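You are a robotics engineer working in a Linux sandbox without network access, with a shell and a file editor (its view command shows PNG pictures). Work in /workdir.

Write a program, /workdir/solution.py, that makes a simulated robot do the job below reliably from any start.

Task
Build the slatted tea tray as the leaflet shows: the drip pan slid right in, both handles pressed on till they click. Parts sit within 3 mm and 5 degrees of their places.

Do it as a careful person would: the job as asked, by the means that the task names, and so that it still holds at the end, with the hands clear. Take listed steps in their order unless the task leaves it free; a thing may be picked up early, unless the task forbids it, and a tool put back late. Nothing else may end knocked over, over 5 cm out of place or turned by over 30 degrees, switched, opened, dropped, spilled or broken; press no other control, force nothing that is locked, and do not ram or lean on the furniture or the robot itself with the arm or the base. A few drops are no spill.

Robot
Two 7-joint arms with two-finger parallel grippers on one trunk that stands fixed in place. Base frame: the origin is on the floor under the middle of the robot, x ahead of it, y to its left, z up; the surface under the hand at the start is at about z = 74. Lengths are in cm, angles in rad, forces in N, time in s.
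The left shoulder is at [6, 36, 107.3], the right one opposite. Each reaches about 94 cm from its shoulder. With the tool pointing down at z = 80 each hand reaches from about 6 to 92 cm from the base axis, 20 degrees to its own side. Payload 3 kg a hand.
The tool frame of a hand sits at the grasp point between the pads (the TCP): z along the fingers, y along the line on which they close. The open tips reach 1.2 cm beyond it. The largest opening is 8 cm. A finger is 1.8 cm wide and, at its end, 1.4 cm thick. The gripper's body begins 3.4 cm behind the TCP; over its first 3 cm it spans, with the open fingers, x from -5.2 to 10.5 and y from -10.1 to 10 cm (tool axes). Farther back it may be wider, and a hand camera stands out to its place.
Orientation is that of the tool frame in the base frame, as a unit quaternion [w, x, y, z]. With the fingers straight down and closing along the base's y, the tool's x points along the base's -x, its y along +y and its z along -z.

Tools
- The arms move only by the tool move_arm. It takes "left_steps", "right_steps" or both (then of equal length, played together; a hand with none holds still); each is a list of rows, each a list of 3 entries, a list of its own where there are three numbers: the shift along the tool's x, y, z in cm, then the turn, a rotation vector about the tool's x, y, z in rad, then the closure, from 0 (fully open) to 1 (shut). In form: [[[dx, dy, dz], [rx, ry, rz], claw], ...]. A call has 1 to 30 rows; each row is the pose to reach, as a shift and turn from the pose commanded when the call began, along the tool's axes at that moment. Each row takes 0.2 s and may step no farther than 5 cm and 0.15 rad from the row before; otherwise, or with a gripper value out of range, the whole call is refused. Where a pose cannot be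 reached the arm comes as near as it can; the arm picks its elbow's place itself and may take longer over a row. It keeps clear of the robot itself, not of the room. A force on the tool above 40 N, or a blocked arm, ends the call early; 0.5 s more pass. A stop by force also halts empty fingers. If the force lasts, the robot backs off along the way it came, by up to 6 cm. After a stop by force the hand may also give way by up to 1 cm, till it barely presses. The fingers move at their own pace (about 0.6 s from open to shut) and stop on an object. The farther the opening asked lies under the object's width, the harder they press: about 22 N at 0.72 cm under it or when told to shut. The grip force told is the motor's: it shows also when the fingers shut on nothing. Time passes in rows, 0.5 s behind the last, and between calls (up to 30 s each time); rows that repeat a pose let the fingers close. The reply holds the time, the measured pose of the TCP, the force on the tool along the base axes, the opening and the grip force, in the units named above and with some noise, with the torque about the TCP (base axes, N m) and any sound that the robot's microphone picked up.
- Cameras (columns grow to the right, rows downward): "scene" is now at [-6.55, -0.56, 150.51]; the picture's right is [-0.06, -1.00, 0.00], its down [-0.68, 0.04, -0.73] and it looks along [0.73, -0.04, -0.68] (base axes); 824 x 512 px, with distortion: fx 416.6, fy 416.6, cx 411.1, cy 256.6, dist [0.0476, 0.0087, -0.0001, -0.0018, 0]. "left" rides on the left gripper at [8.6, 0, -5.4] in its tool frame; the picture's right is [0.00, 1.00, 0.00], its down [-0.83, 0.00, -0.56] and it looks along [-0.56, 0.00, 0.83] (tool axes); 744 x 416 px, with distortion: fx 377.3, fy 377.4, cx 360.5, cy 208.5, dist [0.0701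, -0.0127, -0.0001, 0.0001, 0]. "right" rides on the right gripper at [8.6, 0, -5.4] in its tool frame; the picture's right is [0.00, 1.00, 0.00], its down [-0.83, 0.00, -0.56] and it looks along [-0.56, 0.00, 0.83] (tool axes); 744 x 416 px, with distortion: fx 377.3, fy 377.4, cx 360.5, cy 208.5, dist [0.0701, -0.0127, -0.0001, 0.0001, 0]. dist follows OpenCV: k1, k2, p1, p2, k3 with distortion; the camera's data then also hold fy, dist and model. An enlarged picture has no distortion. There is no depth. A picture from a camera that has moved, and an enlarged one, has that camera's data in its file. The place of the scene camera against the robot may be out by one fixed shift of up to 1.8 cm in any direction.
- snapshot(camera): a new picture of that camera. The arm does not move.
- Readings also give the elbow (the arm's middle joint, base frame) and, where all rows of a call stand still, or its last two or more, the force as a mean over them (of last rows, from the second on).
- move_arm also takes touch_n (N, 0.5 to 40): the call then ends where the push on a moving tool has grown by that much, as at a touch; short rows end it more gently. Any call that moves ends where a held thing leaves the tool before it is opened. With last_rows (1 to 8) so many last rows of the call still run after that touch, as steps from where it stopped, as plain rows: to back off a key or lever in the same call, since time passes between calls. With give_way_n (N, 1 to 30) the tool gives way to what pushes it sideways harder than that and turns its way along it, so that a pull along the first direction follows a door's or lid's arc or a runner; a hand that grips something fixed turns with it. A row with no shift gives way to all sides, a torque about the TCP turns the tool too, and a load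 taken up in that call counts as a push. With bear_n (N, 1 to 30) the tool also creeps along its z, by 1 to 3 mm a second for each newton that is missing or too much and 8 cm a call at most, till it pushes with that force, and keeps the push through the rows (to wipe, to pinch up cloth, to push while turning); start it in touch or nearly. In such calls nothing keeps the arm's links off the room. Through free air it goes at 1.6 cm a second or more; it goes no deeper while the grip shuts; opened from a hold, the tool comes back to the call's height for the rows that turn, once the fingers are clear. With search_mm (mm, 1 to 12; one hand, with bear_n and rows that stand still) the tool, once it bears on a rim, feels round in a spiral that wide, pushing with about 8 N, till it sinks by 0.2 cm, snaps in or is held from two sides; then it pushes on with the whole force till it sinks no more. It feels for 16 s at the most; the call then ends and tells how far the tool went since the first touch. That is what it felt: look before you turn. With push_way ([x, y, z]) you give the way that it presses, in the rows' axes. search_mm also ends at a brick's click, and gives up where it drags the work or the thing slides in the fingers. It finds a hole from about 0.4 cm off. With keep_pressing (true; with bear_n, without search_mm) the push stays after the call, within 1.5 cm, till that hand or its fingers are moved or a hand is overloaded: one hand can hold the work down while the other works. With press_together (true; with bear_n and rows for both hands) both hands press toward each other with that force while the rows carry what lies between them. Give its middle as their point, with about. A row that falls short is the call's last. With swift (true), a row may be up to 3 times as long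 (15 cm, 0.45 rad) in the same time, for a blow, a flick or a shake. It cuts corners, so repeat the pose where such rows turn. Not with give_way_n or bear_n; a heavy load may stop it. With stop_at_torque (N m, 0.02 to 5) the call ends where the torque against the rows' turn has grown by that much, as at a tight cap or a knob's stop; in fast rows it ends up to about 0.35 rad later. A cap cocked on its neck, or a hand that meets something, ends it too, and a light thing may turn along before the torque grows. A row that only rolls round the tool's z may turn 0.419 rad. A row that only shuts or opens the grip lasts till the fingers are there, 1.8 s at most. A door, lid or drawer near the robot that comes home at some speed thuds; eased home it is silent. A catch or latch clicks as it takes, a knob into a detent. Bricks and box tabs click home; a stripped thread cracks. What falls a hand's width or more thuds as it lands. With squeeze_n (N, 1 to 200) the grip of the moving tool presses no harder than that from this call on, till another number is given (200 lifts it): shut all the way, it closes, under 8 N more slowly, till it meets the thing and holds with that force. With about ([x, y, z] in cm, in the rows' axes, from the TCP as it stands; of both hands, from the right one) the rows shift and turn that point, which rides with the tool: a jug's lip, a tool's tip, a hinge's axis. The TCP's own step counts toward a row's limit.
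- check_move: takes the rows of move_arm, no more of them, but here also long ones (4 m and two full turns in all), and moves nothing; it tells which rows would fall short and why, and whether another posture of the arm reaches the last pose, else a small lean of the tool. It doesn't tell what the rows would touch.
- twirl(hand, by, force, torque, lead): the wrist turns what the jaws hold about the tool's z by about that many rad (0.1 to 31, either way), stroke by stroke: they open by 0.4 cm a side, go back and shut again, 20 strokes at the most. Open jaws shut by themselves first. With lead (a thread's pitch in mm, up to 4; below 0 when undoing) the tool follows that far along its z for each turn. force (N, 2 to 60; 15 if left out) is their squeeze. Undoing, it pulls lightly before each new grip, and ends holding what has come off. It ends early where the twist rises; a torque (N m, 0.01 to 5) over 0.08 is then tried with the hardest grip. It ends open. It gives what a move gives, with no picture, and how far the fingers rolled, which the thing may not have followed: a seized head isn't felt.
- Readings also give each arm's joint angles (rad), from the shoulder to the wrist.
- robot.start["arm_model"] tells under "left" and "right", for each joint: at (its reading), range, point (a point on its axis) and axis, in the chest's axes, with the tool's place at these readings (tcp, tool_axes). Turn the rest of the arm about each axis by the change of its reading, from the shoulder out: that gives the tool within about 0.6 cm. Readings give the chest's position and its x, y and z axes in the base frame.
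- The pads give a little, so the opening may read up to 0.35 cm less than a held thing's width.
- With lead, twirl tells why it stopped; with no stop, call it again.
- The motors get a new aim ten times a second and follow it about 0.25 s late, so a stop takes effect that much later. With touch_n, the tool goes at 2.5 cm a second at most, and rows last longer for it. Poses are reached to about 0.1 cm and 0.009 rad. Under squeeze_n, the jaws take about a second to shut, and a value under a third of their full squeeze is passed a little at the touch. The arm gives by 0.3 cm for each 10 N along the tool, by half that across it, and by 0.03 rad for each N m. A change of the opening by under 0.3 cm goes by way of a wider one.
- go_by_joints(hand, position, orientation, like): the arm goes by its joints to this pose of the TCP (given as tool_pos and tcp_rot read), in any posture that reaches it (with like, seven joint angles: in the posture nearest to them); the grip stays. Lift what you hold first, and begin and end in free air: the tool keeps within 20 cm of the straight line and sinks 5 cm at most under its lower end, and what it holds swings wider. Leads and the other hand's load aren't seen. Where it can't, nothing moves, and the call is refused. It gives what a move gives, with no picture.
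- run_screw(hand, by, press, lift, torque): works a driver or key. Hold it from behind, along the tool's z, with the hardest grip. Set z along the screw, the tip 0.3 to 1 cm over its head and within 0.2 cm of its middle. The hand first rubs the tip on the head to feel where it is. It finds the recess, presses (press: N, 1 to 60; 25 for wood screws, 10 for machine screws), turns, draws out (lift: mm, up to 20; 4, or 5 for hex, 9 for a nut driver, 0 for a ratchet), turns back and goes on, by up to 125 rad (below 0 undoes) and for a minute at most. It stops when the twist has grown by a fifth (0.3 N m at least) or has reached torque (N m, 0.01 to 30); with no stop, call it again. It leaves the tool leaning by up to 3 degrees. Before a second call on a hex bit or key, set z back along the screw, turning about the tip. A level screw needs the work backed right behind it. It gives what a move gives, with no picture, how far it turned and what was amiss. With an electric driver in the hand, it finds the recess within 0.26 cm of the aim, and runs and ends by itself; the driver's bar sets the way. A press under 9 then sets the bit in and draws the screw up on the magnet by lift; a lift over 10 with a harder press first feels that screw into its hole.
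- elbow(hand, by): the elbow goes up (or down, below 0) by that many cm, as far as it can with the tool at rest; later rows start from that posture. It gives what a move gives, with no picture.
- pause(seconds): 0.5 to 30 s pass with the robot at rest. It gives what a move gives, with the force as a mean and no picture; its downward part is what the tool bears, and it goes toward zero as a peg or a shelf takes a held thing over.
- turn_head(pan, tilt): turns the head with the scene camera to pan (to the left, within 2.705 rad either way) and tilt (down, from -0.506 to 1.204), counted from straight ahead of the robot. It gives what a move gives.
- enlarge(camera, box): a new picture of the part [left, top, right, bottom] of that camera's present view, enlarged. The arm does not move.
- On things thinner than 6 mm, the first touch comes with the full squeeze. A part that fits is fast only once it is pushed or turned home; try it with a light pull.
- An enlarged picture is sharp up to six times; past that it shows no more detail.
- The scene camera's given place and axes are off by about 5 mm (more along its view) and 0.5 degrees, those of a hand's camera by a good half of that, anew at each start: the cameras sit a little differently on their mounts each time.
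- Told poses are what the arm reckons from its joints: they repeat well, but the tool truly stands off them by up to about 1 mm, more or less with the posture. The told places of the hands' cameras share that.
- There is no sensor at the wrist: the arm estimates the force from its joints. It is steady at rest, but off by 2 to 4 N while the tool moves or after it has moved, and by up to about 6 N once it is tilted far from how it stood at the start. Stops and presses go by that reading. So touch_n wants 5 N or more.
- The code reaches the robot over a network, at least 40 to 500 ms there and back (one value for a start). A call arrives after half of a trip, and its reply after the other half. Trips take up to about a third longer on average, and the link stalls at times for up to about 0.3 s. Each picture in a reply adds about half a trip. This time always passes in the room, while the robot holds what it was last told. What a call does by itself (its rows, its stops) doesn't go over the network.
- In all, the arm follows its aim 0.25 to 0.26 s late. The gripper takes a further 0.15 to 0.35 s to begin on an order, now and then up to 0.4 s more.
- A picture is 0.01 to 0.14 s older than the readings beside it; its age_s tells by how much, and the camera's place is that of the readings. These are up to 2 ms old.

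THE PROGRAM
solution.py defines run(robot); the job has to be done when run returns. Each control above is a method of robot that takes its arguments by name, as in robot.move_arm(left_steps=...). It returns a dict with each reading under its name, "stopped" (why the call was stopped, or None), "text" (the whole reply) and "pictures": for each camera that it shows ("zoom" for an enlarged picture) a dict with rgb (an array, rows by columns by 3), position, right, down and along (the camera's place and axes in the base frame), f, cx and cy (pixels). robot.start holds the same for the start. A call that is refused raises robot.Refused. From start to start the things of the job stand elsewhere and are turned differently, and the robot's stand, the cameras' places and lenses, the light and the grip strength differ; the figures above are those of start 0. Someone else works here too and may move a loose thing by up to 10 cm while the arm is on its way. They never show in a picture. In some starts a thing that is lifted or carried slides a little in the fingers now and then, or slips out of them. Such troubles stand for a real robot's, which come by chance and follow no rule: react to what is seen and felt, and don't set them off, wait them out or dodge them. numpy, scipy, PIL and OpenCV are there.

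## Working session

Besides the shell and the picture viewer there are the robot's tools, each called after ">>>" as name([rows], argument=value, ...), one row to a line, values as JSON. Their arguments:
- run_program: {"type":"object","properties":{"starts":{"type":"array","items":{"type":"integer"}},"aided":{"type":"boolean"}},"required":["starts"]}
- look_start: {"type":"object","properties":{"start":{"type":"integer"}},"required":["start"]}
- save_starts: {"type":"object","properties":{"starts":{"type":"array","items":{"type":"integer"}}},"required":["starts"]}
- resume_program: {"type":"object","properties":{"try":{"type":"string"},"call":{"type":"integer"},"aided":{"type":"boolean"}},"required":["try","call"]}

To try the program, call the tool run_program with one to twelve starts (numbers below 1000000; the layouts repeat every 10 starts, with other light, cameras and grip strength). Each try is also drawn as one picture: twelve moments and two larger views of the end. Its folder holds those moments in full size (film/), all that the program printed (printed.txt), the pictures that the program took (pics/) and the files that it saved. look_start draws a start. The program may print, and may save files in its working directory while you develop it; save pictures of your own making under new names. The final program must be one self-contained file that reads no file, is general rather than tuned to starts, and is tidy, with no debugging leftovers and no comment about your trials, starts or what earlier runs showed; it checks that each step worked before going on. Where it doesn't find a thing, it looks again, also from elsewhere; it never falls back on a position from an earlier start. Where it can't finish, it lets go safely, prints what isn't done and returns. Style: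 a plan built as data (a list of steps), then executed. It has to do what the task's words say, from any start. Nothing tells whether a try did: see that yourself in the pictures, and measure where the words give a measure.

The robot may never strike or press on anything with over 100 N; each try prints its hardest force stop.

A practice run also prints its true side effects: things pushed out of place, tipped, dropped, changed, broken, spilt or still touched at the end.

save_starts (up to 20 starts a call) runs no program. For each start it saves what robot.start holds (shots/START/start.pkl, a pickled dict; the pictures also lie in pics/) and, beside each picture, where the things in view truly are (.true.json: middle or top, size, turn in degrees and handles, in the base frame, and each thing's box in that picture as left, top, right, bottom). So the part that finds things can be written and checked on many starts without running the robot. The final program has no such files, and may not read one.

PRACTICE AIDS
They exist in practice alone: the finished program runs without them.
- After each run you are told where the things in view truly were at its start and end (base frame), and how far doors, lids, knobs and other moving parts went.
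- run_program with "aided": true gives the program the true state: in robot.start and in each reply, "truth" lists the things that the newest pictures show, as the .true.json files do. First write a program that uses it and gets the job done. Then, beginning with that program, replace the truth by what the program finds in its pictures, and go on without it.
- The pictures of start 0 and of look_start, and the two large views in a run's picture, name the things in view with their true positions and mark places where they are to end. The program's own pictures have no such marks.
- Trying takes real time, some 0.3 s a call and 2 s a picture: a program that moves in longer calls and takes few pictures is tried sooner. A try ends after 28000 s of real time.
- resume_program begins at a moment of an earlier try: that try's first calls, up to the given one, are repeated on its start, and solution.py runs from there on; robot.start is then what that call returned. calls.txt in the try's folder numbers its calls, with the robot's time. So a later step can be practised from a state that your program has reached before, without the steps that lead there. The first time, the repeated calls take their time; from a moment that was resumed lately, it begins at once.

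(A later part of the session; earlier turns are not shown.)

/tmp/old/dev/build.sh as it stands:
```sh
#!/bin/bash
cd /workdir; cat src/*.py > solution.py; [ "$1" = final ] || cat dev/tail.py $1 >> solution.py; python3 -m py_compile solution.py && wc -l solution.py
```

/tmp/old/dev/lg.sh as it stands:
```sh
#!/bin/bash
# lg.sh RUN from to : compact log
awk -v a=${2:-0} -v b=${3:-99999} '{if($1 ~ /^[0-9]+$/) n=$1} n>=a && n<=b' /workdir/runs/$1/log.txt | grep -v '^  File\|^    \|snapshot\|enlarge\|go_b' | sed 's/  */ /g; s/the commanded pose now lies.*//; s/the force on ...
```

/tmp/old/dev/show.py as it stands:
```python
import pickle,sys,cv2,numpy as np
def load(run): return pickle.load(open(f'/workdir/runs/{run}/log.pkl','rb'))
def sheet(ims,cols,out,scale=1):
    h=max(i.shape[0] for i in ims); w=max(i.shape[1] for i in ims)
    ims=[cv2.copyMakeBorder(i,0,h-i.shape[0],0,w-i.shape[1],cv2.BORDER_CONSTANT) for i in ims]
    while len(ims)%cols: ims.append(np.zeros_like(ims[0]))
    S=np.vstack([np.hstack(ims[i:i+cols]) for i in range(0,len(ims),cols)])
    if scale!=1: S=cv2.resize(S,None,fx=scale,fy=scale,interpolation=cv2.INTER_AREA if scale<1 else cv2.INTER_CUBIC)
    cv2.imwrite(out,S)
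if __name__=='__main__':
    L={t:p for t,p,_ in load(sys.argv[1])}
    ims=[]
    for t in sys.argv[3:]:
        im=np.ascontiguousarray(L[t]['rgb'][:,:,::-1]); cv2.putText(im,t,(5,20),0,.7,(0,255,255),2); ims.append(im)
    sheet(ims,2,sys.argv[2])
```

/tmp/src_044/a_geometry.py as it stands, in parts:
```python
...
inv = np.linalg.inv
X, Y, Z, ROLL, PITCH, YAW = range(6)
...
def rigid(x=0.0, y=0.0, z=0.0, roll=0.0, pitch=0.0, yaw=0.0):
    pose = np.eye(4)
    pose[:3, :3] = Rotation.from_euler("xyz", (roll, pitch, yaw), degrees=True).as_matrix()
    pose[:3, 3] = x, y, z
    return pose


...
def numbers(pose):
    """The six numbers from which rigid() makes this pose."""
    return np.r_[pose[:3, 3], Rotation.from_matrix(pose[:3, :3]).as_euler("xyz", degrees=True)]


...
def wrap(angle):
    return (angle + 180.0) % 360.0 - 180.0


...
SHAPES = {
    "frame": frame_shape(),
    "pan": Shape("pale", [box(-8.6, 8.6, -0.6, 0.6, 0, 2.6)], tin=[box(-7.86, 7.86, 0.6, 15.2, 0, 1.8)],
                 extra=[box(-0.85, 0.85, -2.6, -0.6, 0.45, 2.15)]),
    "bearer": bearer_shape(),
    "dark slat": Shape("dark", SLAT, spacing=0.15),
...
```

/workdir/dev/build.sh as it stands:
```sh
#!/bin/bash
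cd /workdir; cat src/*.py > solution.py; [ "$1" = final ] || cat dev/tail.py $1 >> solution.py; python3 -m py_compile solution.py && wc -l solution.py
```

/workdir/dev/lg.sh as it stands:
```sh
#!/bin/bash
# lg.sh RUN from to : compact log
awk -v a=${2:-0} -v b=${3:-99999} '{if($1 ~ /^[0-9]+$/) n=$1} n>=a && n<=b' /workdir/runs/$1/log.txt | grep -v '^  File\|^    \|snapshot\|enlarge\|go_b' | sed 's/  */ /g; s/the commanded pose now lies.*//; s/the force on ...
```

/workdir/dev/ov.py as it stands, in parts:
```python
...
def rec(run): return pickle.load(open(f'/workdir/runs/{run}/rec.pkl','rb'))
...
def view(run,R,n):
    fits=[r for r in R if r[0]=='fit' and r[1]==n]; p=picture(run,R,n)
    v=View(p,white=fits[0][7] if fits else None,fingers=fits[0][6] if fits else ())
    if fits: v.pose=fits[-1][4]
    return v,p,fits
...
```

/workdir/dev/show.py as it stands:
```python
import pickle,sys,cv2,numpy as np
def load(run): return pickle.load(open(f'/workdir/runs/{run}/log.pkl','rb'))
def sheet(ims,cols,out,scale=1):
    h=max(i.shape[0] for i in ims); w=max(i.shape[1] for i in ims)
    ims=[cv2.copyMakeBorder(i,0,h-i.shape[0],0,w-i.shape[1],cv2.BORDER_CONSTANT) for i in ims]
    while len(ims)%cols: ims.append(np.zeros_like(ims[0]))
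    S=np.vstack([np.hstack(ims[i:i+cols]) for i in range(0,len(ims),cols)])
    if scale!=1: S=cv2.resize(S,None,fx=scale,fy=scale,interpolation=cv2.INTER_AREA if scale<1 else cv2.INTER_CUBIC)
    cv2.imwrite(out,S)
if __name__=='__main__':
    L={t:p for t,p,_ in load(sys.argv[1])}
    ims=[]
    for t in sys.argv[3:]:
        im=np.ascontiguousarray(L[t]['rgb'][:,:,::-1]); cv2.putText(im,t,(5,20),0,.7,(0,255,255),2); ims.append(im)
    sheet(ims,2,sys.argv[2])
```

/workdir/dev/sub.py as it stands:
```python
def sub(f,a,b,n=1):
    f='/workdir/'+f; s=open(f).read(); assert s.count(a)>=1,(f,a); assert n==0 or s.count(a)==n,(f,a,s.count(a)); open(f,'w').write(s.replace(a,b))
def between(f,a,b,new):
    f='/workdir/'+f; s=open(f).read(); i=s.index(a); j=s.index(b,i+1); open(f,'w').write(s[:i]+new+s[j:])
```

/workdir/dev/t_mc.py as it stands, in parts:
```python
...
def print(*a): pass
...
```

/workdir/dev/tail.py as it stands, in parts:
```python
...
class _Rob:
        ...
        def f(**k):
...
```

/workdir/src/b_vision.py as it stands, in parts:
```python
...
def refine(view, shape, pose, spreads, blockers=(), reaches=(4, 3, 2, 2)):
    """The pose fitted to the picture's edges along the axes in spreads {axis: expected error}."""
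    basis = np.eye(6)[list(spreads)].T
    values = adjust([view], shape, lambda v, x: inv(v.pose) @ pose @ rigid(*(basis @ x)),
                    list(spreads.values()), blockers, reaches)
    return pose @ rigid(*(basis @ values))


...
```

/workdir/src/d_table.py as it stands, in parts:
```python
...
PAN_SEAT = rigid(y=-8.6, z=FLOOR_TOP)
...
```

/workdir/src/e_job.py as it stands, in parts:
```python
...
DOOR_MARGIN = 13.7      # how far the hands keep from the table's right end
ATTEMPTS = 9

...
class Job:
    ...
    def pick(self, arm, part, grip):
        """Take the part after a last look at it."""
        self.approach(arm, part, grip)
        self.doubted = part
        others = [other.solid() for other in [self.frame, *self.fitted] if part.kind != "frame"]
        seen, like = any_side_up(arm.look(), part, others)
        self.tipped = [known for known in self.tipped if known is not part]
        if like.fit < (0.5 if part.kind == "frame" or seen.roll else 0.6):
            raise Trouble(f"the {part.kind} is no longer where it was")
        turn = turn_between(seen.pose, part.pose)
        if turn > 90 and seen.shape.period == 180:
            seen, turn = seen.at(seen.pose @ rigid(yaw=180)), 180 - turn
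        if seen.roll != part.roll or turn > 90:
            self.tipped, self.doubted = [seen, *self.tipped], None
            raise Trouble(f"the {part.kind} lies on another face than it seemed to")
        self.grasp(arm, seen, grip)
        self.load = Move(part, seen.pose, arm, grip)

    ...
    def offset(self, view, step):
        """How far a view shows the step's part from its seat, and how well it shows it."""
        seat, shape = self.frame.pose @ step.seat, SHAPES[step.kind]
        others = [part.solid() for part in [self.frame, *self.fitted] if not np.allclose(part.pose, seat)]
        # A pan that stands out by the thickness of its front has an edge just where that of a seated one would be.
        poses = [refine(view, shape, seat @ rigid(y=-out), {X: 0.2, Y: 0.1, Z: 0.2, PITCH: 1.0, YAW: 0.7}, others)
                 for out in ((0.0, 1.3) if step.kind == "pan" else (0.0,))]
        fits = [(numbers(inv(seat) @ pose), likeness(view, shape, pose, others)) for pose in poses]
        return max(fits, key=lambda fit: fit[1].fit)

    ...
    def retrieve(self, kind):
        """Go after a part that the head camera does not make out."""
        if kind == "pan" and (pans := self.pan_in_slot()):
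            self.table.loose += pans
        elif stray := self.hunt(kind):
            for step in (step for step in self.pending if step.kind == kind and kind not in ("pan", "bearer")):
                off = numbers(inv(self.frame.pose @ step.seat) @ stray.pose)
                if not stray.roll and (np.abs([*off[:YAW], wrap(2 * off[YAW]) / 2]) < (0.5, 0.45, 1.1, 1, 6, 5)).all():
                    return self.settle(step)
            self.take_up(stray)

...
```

View /workdir/pics/a.png

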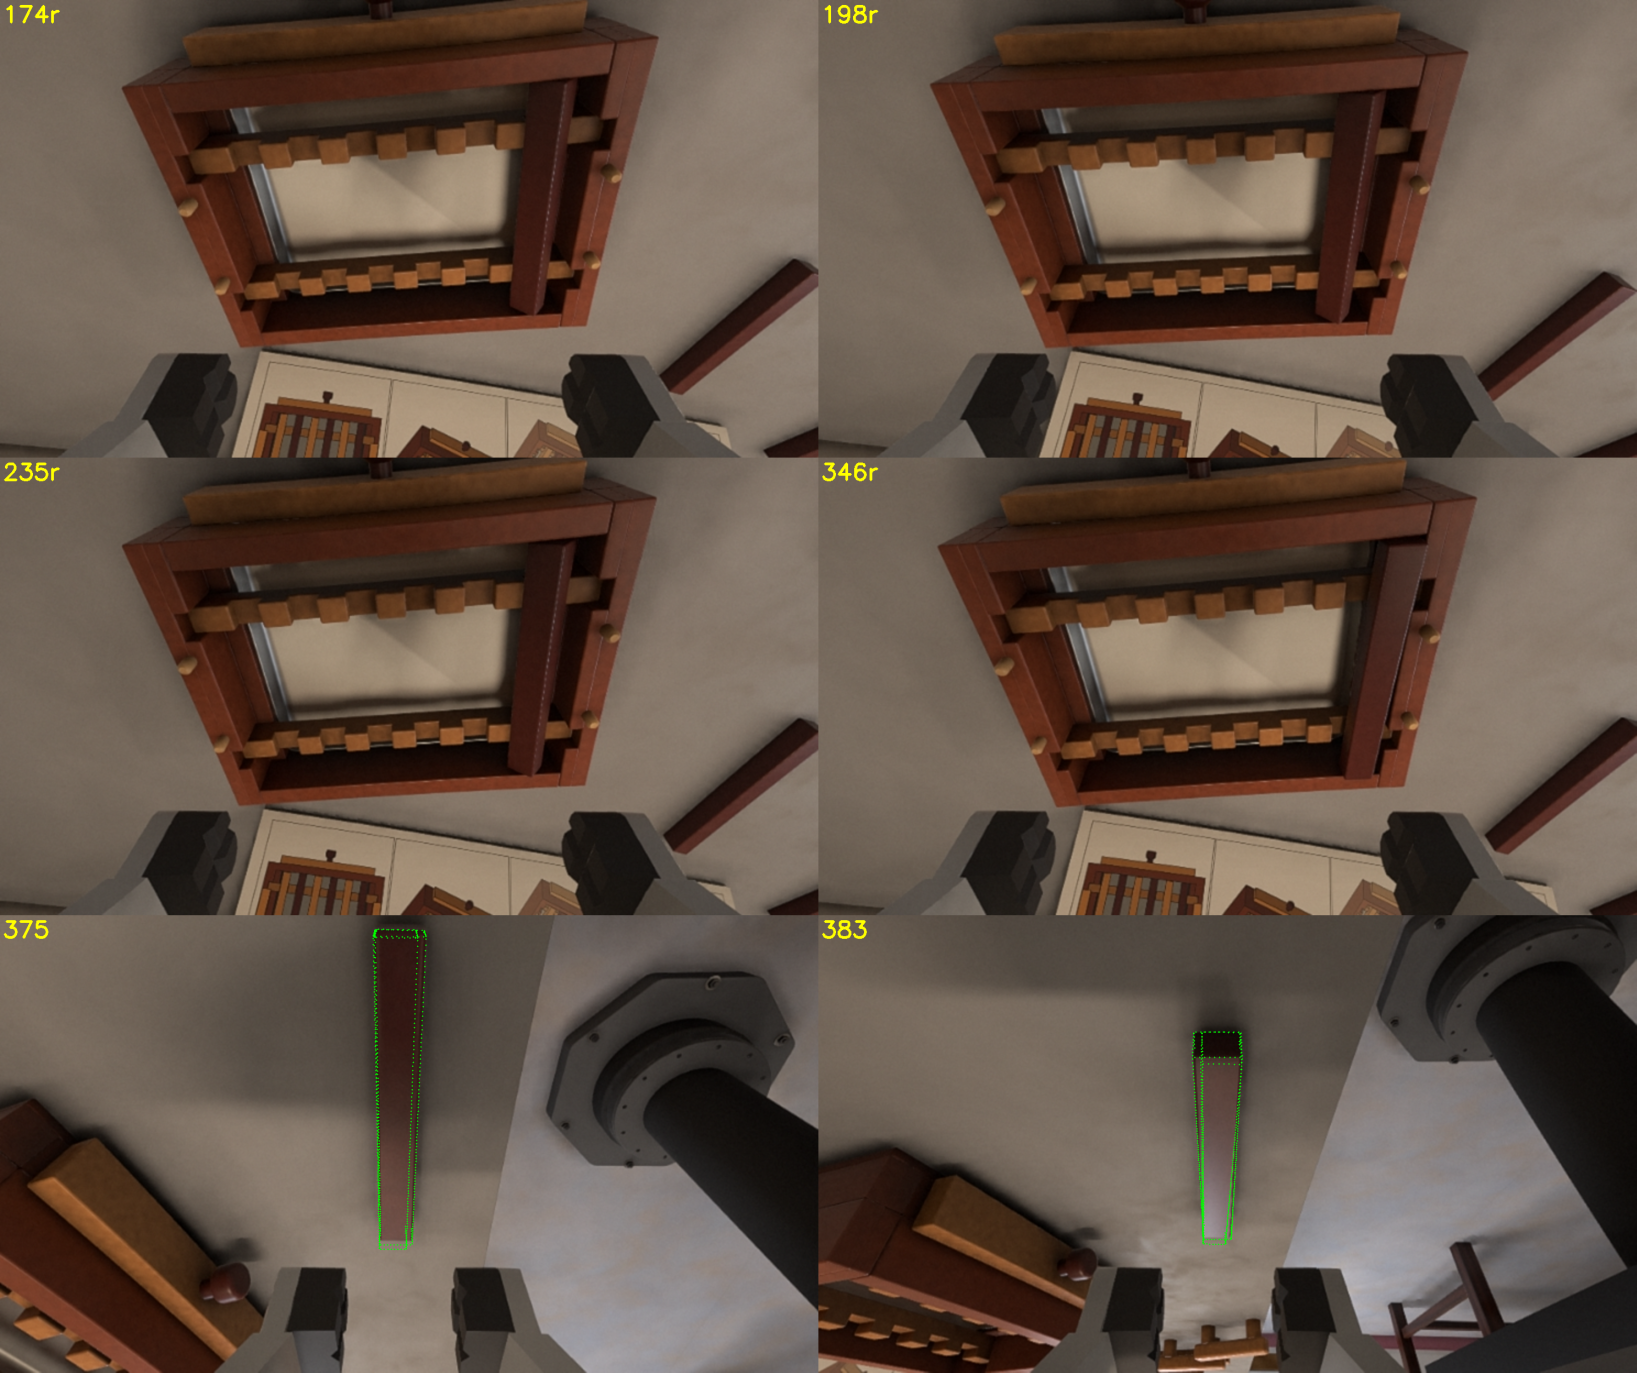

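```bash
cd /workdir; cat > /tmp/t.py <<'EOF'
import sys; sys.path.insert(0,'dev')
from ov import *
true={91:2.32,92:2.33,101:2.33,102:2.32,103:2.38,104:2.34,105:2.34,106:2.44,107:2.34,108:2.3,109:2.35,110:2.43,111:2.45,112:2.32,113:2.34,115:2.24,116:2.25,117:2.33,118:2.5,119:2.28,120:2.3,121:2.32,122:2.3}
for s,t in sorted(true.items(),key=lambda a:a[1]):
    run=('047' if s<111 else '048')+'_start%d'%s; R=rec(run); out=[]
    ns=[r[1] for r in R if r[0]=='print' and r[2][:2]==['moving:','drip pan']]
    for n in (ns[0],ns[1],ns[-1]):
        v,p,fits=view(run,R,n); fr=[f for f in fits if f[2]=='frame'][-1][3]; others=[f for f in fits if f[2]=='pan'][0][5]; seat=fr@PAN_SEAT
        out.append(np.r_[[numbers(inv(seat)@refine(v,SHAPES['pan'],seat,{X:.2,Y:y,Z:z,PITCH:1.,YAW:.7},others))[1:3] for y,z in((.1,.2),(.2,.02))]].ravel()[:3])
    print(s,round(2.3-t,2),*out)
EOF
python3 /tmp/t.py
```

```text
115 0.06 [-0.04 -0.04 -0.05] [-0.02 -0.04 -0.03] [-0.01 -0.11 -0.05]
116 0.05 [-0.03 -0.05 -0.04] [-0.01 -0.04 -0.02] [-0.01 -0.09 -0.04]
119 0.02 [-0.04 -0.06 -0.06] [-0.05 -0.02 -0.05] [-0.03 -0.07 -0.06]
108 0.0 [-0.04 -0.05 -0.06] [-0.03 -0.03 -0.04] [-0.04 -0.11 -0.08]
120 0.0 [-0.02 -0.06 -0.04] [-0.03 -0.05 -0.04] [-0.01 -0.09 -0.04]
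122 0.0 [-0.05 -0.03 -0.06] [-0.02 -0.08 -0.04] [-0.05 -0.09 -0.08]
91 -0.02 [-0.06 -0.05 -0.07] [-0.03 -0.07 -0.05] [-0.04 -0.11 -0.09]
102 -0.02 [-0.04 -0.08 -0.07] [-0.01 -0.07 -0.04] [-0.03 -0.08 -0.07]
112 -0.02 [-0.04 -0.08 -0.05] [-0.02 -0.06 -0.04] [-0.04 -0.07 -0.07]
121 -0.02 [-0.06 -0.04 -0.06] [-0.03 -0.05 -0.05] [-0.04 -0.03 -0.05]
92 -0.03 [-0.03 -0.07 -0.05] [-0.01 -0.09 -0.04] [-0.06 -0.16 -0.13]
101 -0.03 [-0.05 -0.08 -0.07] [-0.01 -0.06 -0.03] [-0.04 -0.11 -0.08]
117 -0.03 [-0.04 -0.04 -0.06] [-0.02 -0.05 -0.04] [-0.03 -0.1  -0.07]
104 -0.04 [-0.04 -0.08 -0.06] [-0.01 -0.09 -0.04] [-0.06 -0.16 -0.12]
105 -0.04 [-0.02 -0.06 -0.04] [-0.17 -0.08 -0.2 ] [-0.06 -0.17 -0.13]
107 -0.04 [-0.05 -0.03 -0.06] [-0.02 -0.08 -0.05] [-0.09 -0.16 -0.16]
113 -0.04 [-0.03 -0.05 -0.05] [-0.02 -0.05 -0.04] [-0.06 -0.21 -0.14]
109 -0.05 [-0.06 -0.05 -0.08] [-0.02 -0.08 -0.05] [-0.02 -0.08 -0.05]
103 -0.08 [-0.02 -0.08 -0.05] [ 0.   -0.1  -0.03] [-0.07 -0.18 -0.14]
110 -0.13 [-0.   -0.08 -0.03] [-0.01 -0.07 -0.03] [-0.1  -0.19 -0.17]
106 -0.14 [-0.06 -0.02 -0.07] [-0.03 -0.05 -0.04] [-0.1  -0.16 -0.15]
111 -0.15 [-0.06 -0.04 -0.06] [ 0.01 -0.11 -0.03] [-0.13 -0.21 -0.21]
118 -0.2 [-0.04 -0.04 -0.05] [-0.   -0.09 -0.03] [-0.13 -0.2  -0.2 ]
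```

```bash
cd /workdir; python3 - <<'EOF'
import sys; sys.path.insert(0,'dev')
from sub import *
sub('src/e_job.py',"ATTEMPTS = 9","ATTEMPTS = 14")
sub('src/e_job.py',"""        if like.fit < (0.5 if part.kind == "frame" or seen.roll else 0.6):
""","""        glossy = like.edges > 0.65 and like.outline > 0.15      # a reflection takes the colour out of a face
        if like.fit < (0.5 if part.kind == "frame" or seen.roll else 0.6) and not glossy:
""")
between('src/e_job.py',"        # A pan that stands out by","        fits = [(numbers(inv(seat)","""        # A pan that stands out by the thickness of its front has an edge just where that of a seated one would be.
        outs, play = ((0.0, 1.3), {Y: 0.2, Z: 0.02}) if step.kind == "pan" else ((0.0,), {Y: 0.1, Z: 0.2})
        poses = [refine(view, shape, seat @ rigid(y=-out), {X: 0.2, **play, PITCH: 1.0, YAW: 0.7}, others)
                 for out in outs]
""")
sub('src/e_job.py',"""                if not stray.roll and (np.abs([*off[:YAW], wrap(2 * off[YAW]) / 2]) < (0.5, 0.45, 1.1, 1, 6, 5)).all():
""","""                off[YAW], between_walls = wrap(2 * off[YAW]) / 2, "slat" in kind and off[Z] < 0.7
                if not stray.roll and (np.abs(off) < (1.2 if between_walls else 0.5, 0.45, 1.1, 1, 6, 5)).all():
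""")
EOF
dev/lg.sh 048_start119 98 120 130 | grep -v "fit\|sides"; dev/lg.sh 048_start121 87 97 130| grep -v "sides"; dev/lg.sh 048_start122 192 203 130;  dev/lg.sh 048_start117 325 336 130; grep -c "does not sit" runs/04[4678]*/log.txt | grep -v ":0"; grep -h "does not sit" runs/04[14678]*/log.txt
```

```text
## 98 moving: drip pan [-0.07 -0.05 -0.02 0. 0.48 -0.03] 0.97
99 r move 5 [ 58.64 -30.01 83.51 -9.11 -0.11 80.49] w 2.64 F [-2.3, -0.7, 1.7] t 221.4 
101 r move 2 [ 58.6 -29.87 78.57 -9.11 -0.14 80.08] w 2.64 F [-1.9, -1.1, 0.7] t 223.8 
102 r move 5 {'touch_n': 10.0} [ 58.53 -29.88 76.76 -9.11 -0.14 80.08] w 2.64 F [-1.2, -2.2, 1.8] t 225.7 stopped in row 5 (right 
## 102 back bearer: the right hand did not get there (stopped in row 5 (right hand): TOUCH; 
103 r move 1 [ 58.64 -29.91 76.76 -9.11 -0.14 80.08] w 3.44 F [-1.8, -2.3, 1.1] t 227.1 
104 r move 4 [ 57.92 -29.78 80.68 -9.11 -0.14 80.08] w 3.44 F [-0.5, -2.0, -0.4] t 228.7 
105 r move 14 [ 65.07 -24.92 96.01 0. 0.23 0. ] w 3.44 F [-1.8, -1.5, -0.2] t 232.3 
 survey real 465 cpu 36 frame [ 75.93 -23.52 -80.26] bearer[82,-42,15] pale s[66,9,-1] pale s[68,16,174] pale s[68,21,176] dark s[
109 r move 14 [ 73.81 -27.62 90.59 0.25 0.06 99.66] w 8.0 F [-2.6, -1.7, -0.1] t 245.4 
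## 110 moving: back bearer [0. 0.02 0.05 0. 0.26 0.28] 0.27
111 r move 22 [ 56.27 -17.02 94.28 0.14 0.21 -60.83] w 8.0 F [-0.8, -1.8, 1.2] t 251.6 
113 r move 11 [ 53.44 -23.72 94.25 0.2 -0.26 14.93] w 8.0 F [-2.4, -0.9, 1.1] t 255.2 
115 r move 11 [ 59.11 -28.2 94.28 0.08 0.08 89.6 ] w 8.0 F [-1.8, -1.1, 1.4] t 258.7 
117 r move 11 [ 64.96 -23.79 94.28 0.1 0.13 164.49] w 8.0 F [-2.6, -2.1, 1.2] t 262.1 
## 118 moving: stray (0, array([ 61.66, -25.6 , 74.23, 0. , 0.26, 80.97])) 0.8994997348556192
## 118 taking up the stray bearer
119 r move 13 [ 60.98 -29.79 83.65 0.05 0.41 80.99] w 3.63 F [-0.7, -0.5, 0.3] t 268.1 
120 r move 2 [ 60.97 -29.83 78.63 0.07 0.09 81.08] w 3.63 F [-2.3, -1.8, 0.7] t 269.4 
 fit 87 frame [ 77.61 -24.85 73.98 0. 0. -80.3 ] [0.85 0.85 0.89] 286
 fit 87 pan [ 69.09 -26.24 74.43 0. 0.43 -80.3 ] [0.96 0.72 0.56] 182
 fit 87 pan [ 67.89 -26.48 74.53 0. 0.2 -80.42] [0.47 0.01 0. ] 263
## 87 moving: drip pan [-0.07 -0.03 -0.05 -0. 0.43 -0. ] 0.96
88 r move 3 [ 63.97 -35.66 83.37 -8.86 0.15 99.35] w 2.63 F [1.2, 1.6, 0.6] t 178.3 
 fit 89 bearer [ 64.17 -35.44 73.98 0. 0. 99.38] [0.95 0.77 0.3 ] 409
90 r move 2 [ 64.02 -35.42 78.43 -8.87 -0.02 99.2 ] w 2.63 F [1.3, 0.7, 1.6] t 180.3 
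91 r move 5 {'touch_n': 10.0} [ 64.09 -35.52 76.5 -9.2 0.01 99.2 ] w 2.63 F [0.3, 0.9, -0.3] t 182.1 stopped in row 5 (right hand)
## 91 back bearer: the right hand did not get there (stopped in row 5 (right hand): TOUCH; 
92 r move 1 [ 64. -35.48 76.56 -9.2 0.01 99.2 ] w 3.4 F [-0.1, 0.6, 0.1] t 183.3 
93 r move 5 [ 63.36 -35.61 80.51 -9.03 0.01 99.36] w 3.4 F [1.5, 1.0, 0.3] t 184.9 
94 r move 17 [ 64.93 -25.03 96.1 -0.11 0. 0. ] w 3.4 F [0.9, 0.7, -0.9] t 188.9 
 survey real 432 cpu 28 frame [ 77.48 -24.88 -80.27] bearer[59,-24,88] pale s[77,26,156] bearer[63,-27,99] pale s[65,9,3] dark s[9
192 r move 1 [ 74.33 -16.81 85.48 -0.46 -0.23 -0.23] w 1.18 F [1.0, 2.0, 1.8] t 378.6 
## 193 moving: held [-0.19 -0.06 0.04 -0.45 0.56 -0.05] 0.9425077570467967
 fit 193 frame [ 75.48 -23.95 74.07 0. 0. -89.16] [0.87 0.98 0.95] 296
194 r move 5 [ 75.68 -16.89 82.54 0.08 -3.44 1.26] w 1.18 F [0.8, -1.1, 1.8] t 380.8 
195 r move 14 [ 75.44 -16.88 81.09 0.12 0.11 1.03] w 1.18 F [-0.3, 1.1, 0.6] t 384.2 
196 r move 1 [ 75.53 -16.9 81.06 0.12 0.11 1.03] w 1.18 F [-1.4, 1.3, 1.0] t 385.1 
197 r move 7 {'touch_n': 6.0} [ 75.57 -16.92 80.32 0.12 0.11 1.03] w 1.18 F [-1.7, 1.1, 2.9] t 387.1 
198 r move 2 [ 75.55 -16.93 80.54 0.12 0.11 1.03] w 1.18 F [-1.0, 0.9, 2.1] t 388.1 
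199 r move 1 [ 75.56 -16.84 80.54 0.11 -0.23 1.03] w 1.68 F [-1.0, 0.7, 1.2] t 389.4 
200 r move 2 [ 75.5 -16.87 84.6 0.11 -0.23 0.92] w 1.68 F [-0.1, 1.6, -2.0] t 390.4 
201 r move 4 [ 71.69 -23.66 91.57 -0.22 -0.24 -4.47] w 7.97 F [-0.3, 2.8, 1.3] t 391.9 
 fit 202 frame [ 75.43 -23.98 74.07 0. 0. -89.19] [0.88 0.93 0.88] 633
 fit 202 dark slat [ 75.32 -16.93 77.84 0. 0.23 0.7 ] [0.52 0.49 0.25] 274
## 202 moving: dark slat in notch 1 [-0.01 0.05 0.17 0. 0.23 -0.11] 0.52
## 202 dark slat in notch 1: it does not sit in its place
203 r move 1 [ 71.73 -23.65 91.56 -0.34 -0.13 -4.36] w 7.97 F [-1.5, 2.4, 1.0] t 393.2 
325 r move 1 [ 77.56 -36.21 85.59 -0.13 -0.22 9.4 ] w 1.18 F [-0.7, -0.7, -2.0] t 658.6 
## 326 moving: held [ 0.02 -0.02 -0.07 -0.06 -0.58 -0.26] 0.9751059819891632
 fit 326 frame [ 78.41 -34.8 74.14 0. 0. -80.72] [0.86 0.99 0.99] 385
327 r move 4 [ 78.69 -36.17 82.55 -0.04 -3.33 9.3 ] w 1.18 F [-1.6, -0.6, -0.7] t 660.8 
328 r move 14 [ 78.48 -36.2 81.11 0.1 -0.12 9.64] w 1.18 F [-1.8, -0.4, -0.9] t 664.3 
329 r move 1 [ 78.56 -36.22 81.09 0.1 -0.24 9.52] w 1.18 F [-1.8, -1.4, -1.8] t 665.4 
330 r move 7 {'touch_n': 6.0} [ 78.54 -36.17 80.25 0.1 -0.24 9.52] w 1.18 F [-1.0, -0.8, 0.3] t 667.6 
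331 r move 3 [ 78.56 -36.16 80.61 0.09 -0.24 9.64] w 1.18 F [-0.8, -1.2, -2.0] t 668.9 
332 r move 1 [ 78.56 -36.15 80.62 -0.35 -0.09 9.64] w 1.68 F [-0.8, -1.3, -1.3] t 670.3 
333 r move 2 [ 78.56 -36.15 84.59 -0.34 0.03 9.64] w 1.68 F [-1.5, 1.0, -2.5] t 671.5 
334 r move 4 [ 73.94 -30.2 91.58 -0.1 0.13 14.82] w 7.97 F [0.1, 0.3, -1.4] t 673.1 
 fit 335 frame [ 78.36 -34.84 74.14 0. 0. -80.75] [0.85 0.95 0.91] 619
 fit 335 pale slat [ 78.6 -36.21 77.8 -0. -0.26 9.82] [0.4 0.24 0.54] 270
## 335 moving: pale slat in notch 4 [ 0.02 0.01 0.06 -0. -0.26 0.57] 0.4
## 335 pale slat in notch 4: it does not sit in its place
336 r move 1 [ 73.95 -30.27 91.56 -0.08 0.24 14.82] w 7.97 F [-0.3, -0.3, -1.8] t 674.6 
runs/046_start100/log.txt:2
runs/048_start117/log.txt:1
runs/048_start122/log.txt:1
## 277 dark slat in notch 1: it does not sit in its place
## 328 dark slat in notch 1: it does not sit in its place
## 335 pale slat in notch 4: it does not sit in its place
## 202 dark slat in notch 1: it does not sit in its place
```

```bash
cd /workdir; awk 'length>120' src/*.py; dev/build.sh; python3 -c "import solution" ; rm -f log.txt
```

```text
2006 solution.py
```

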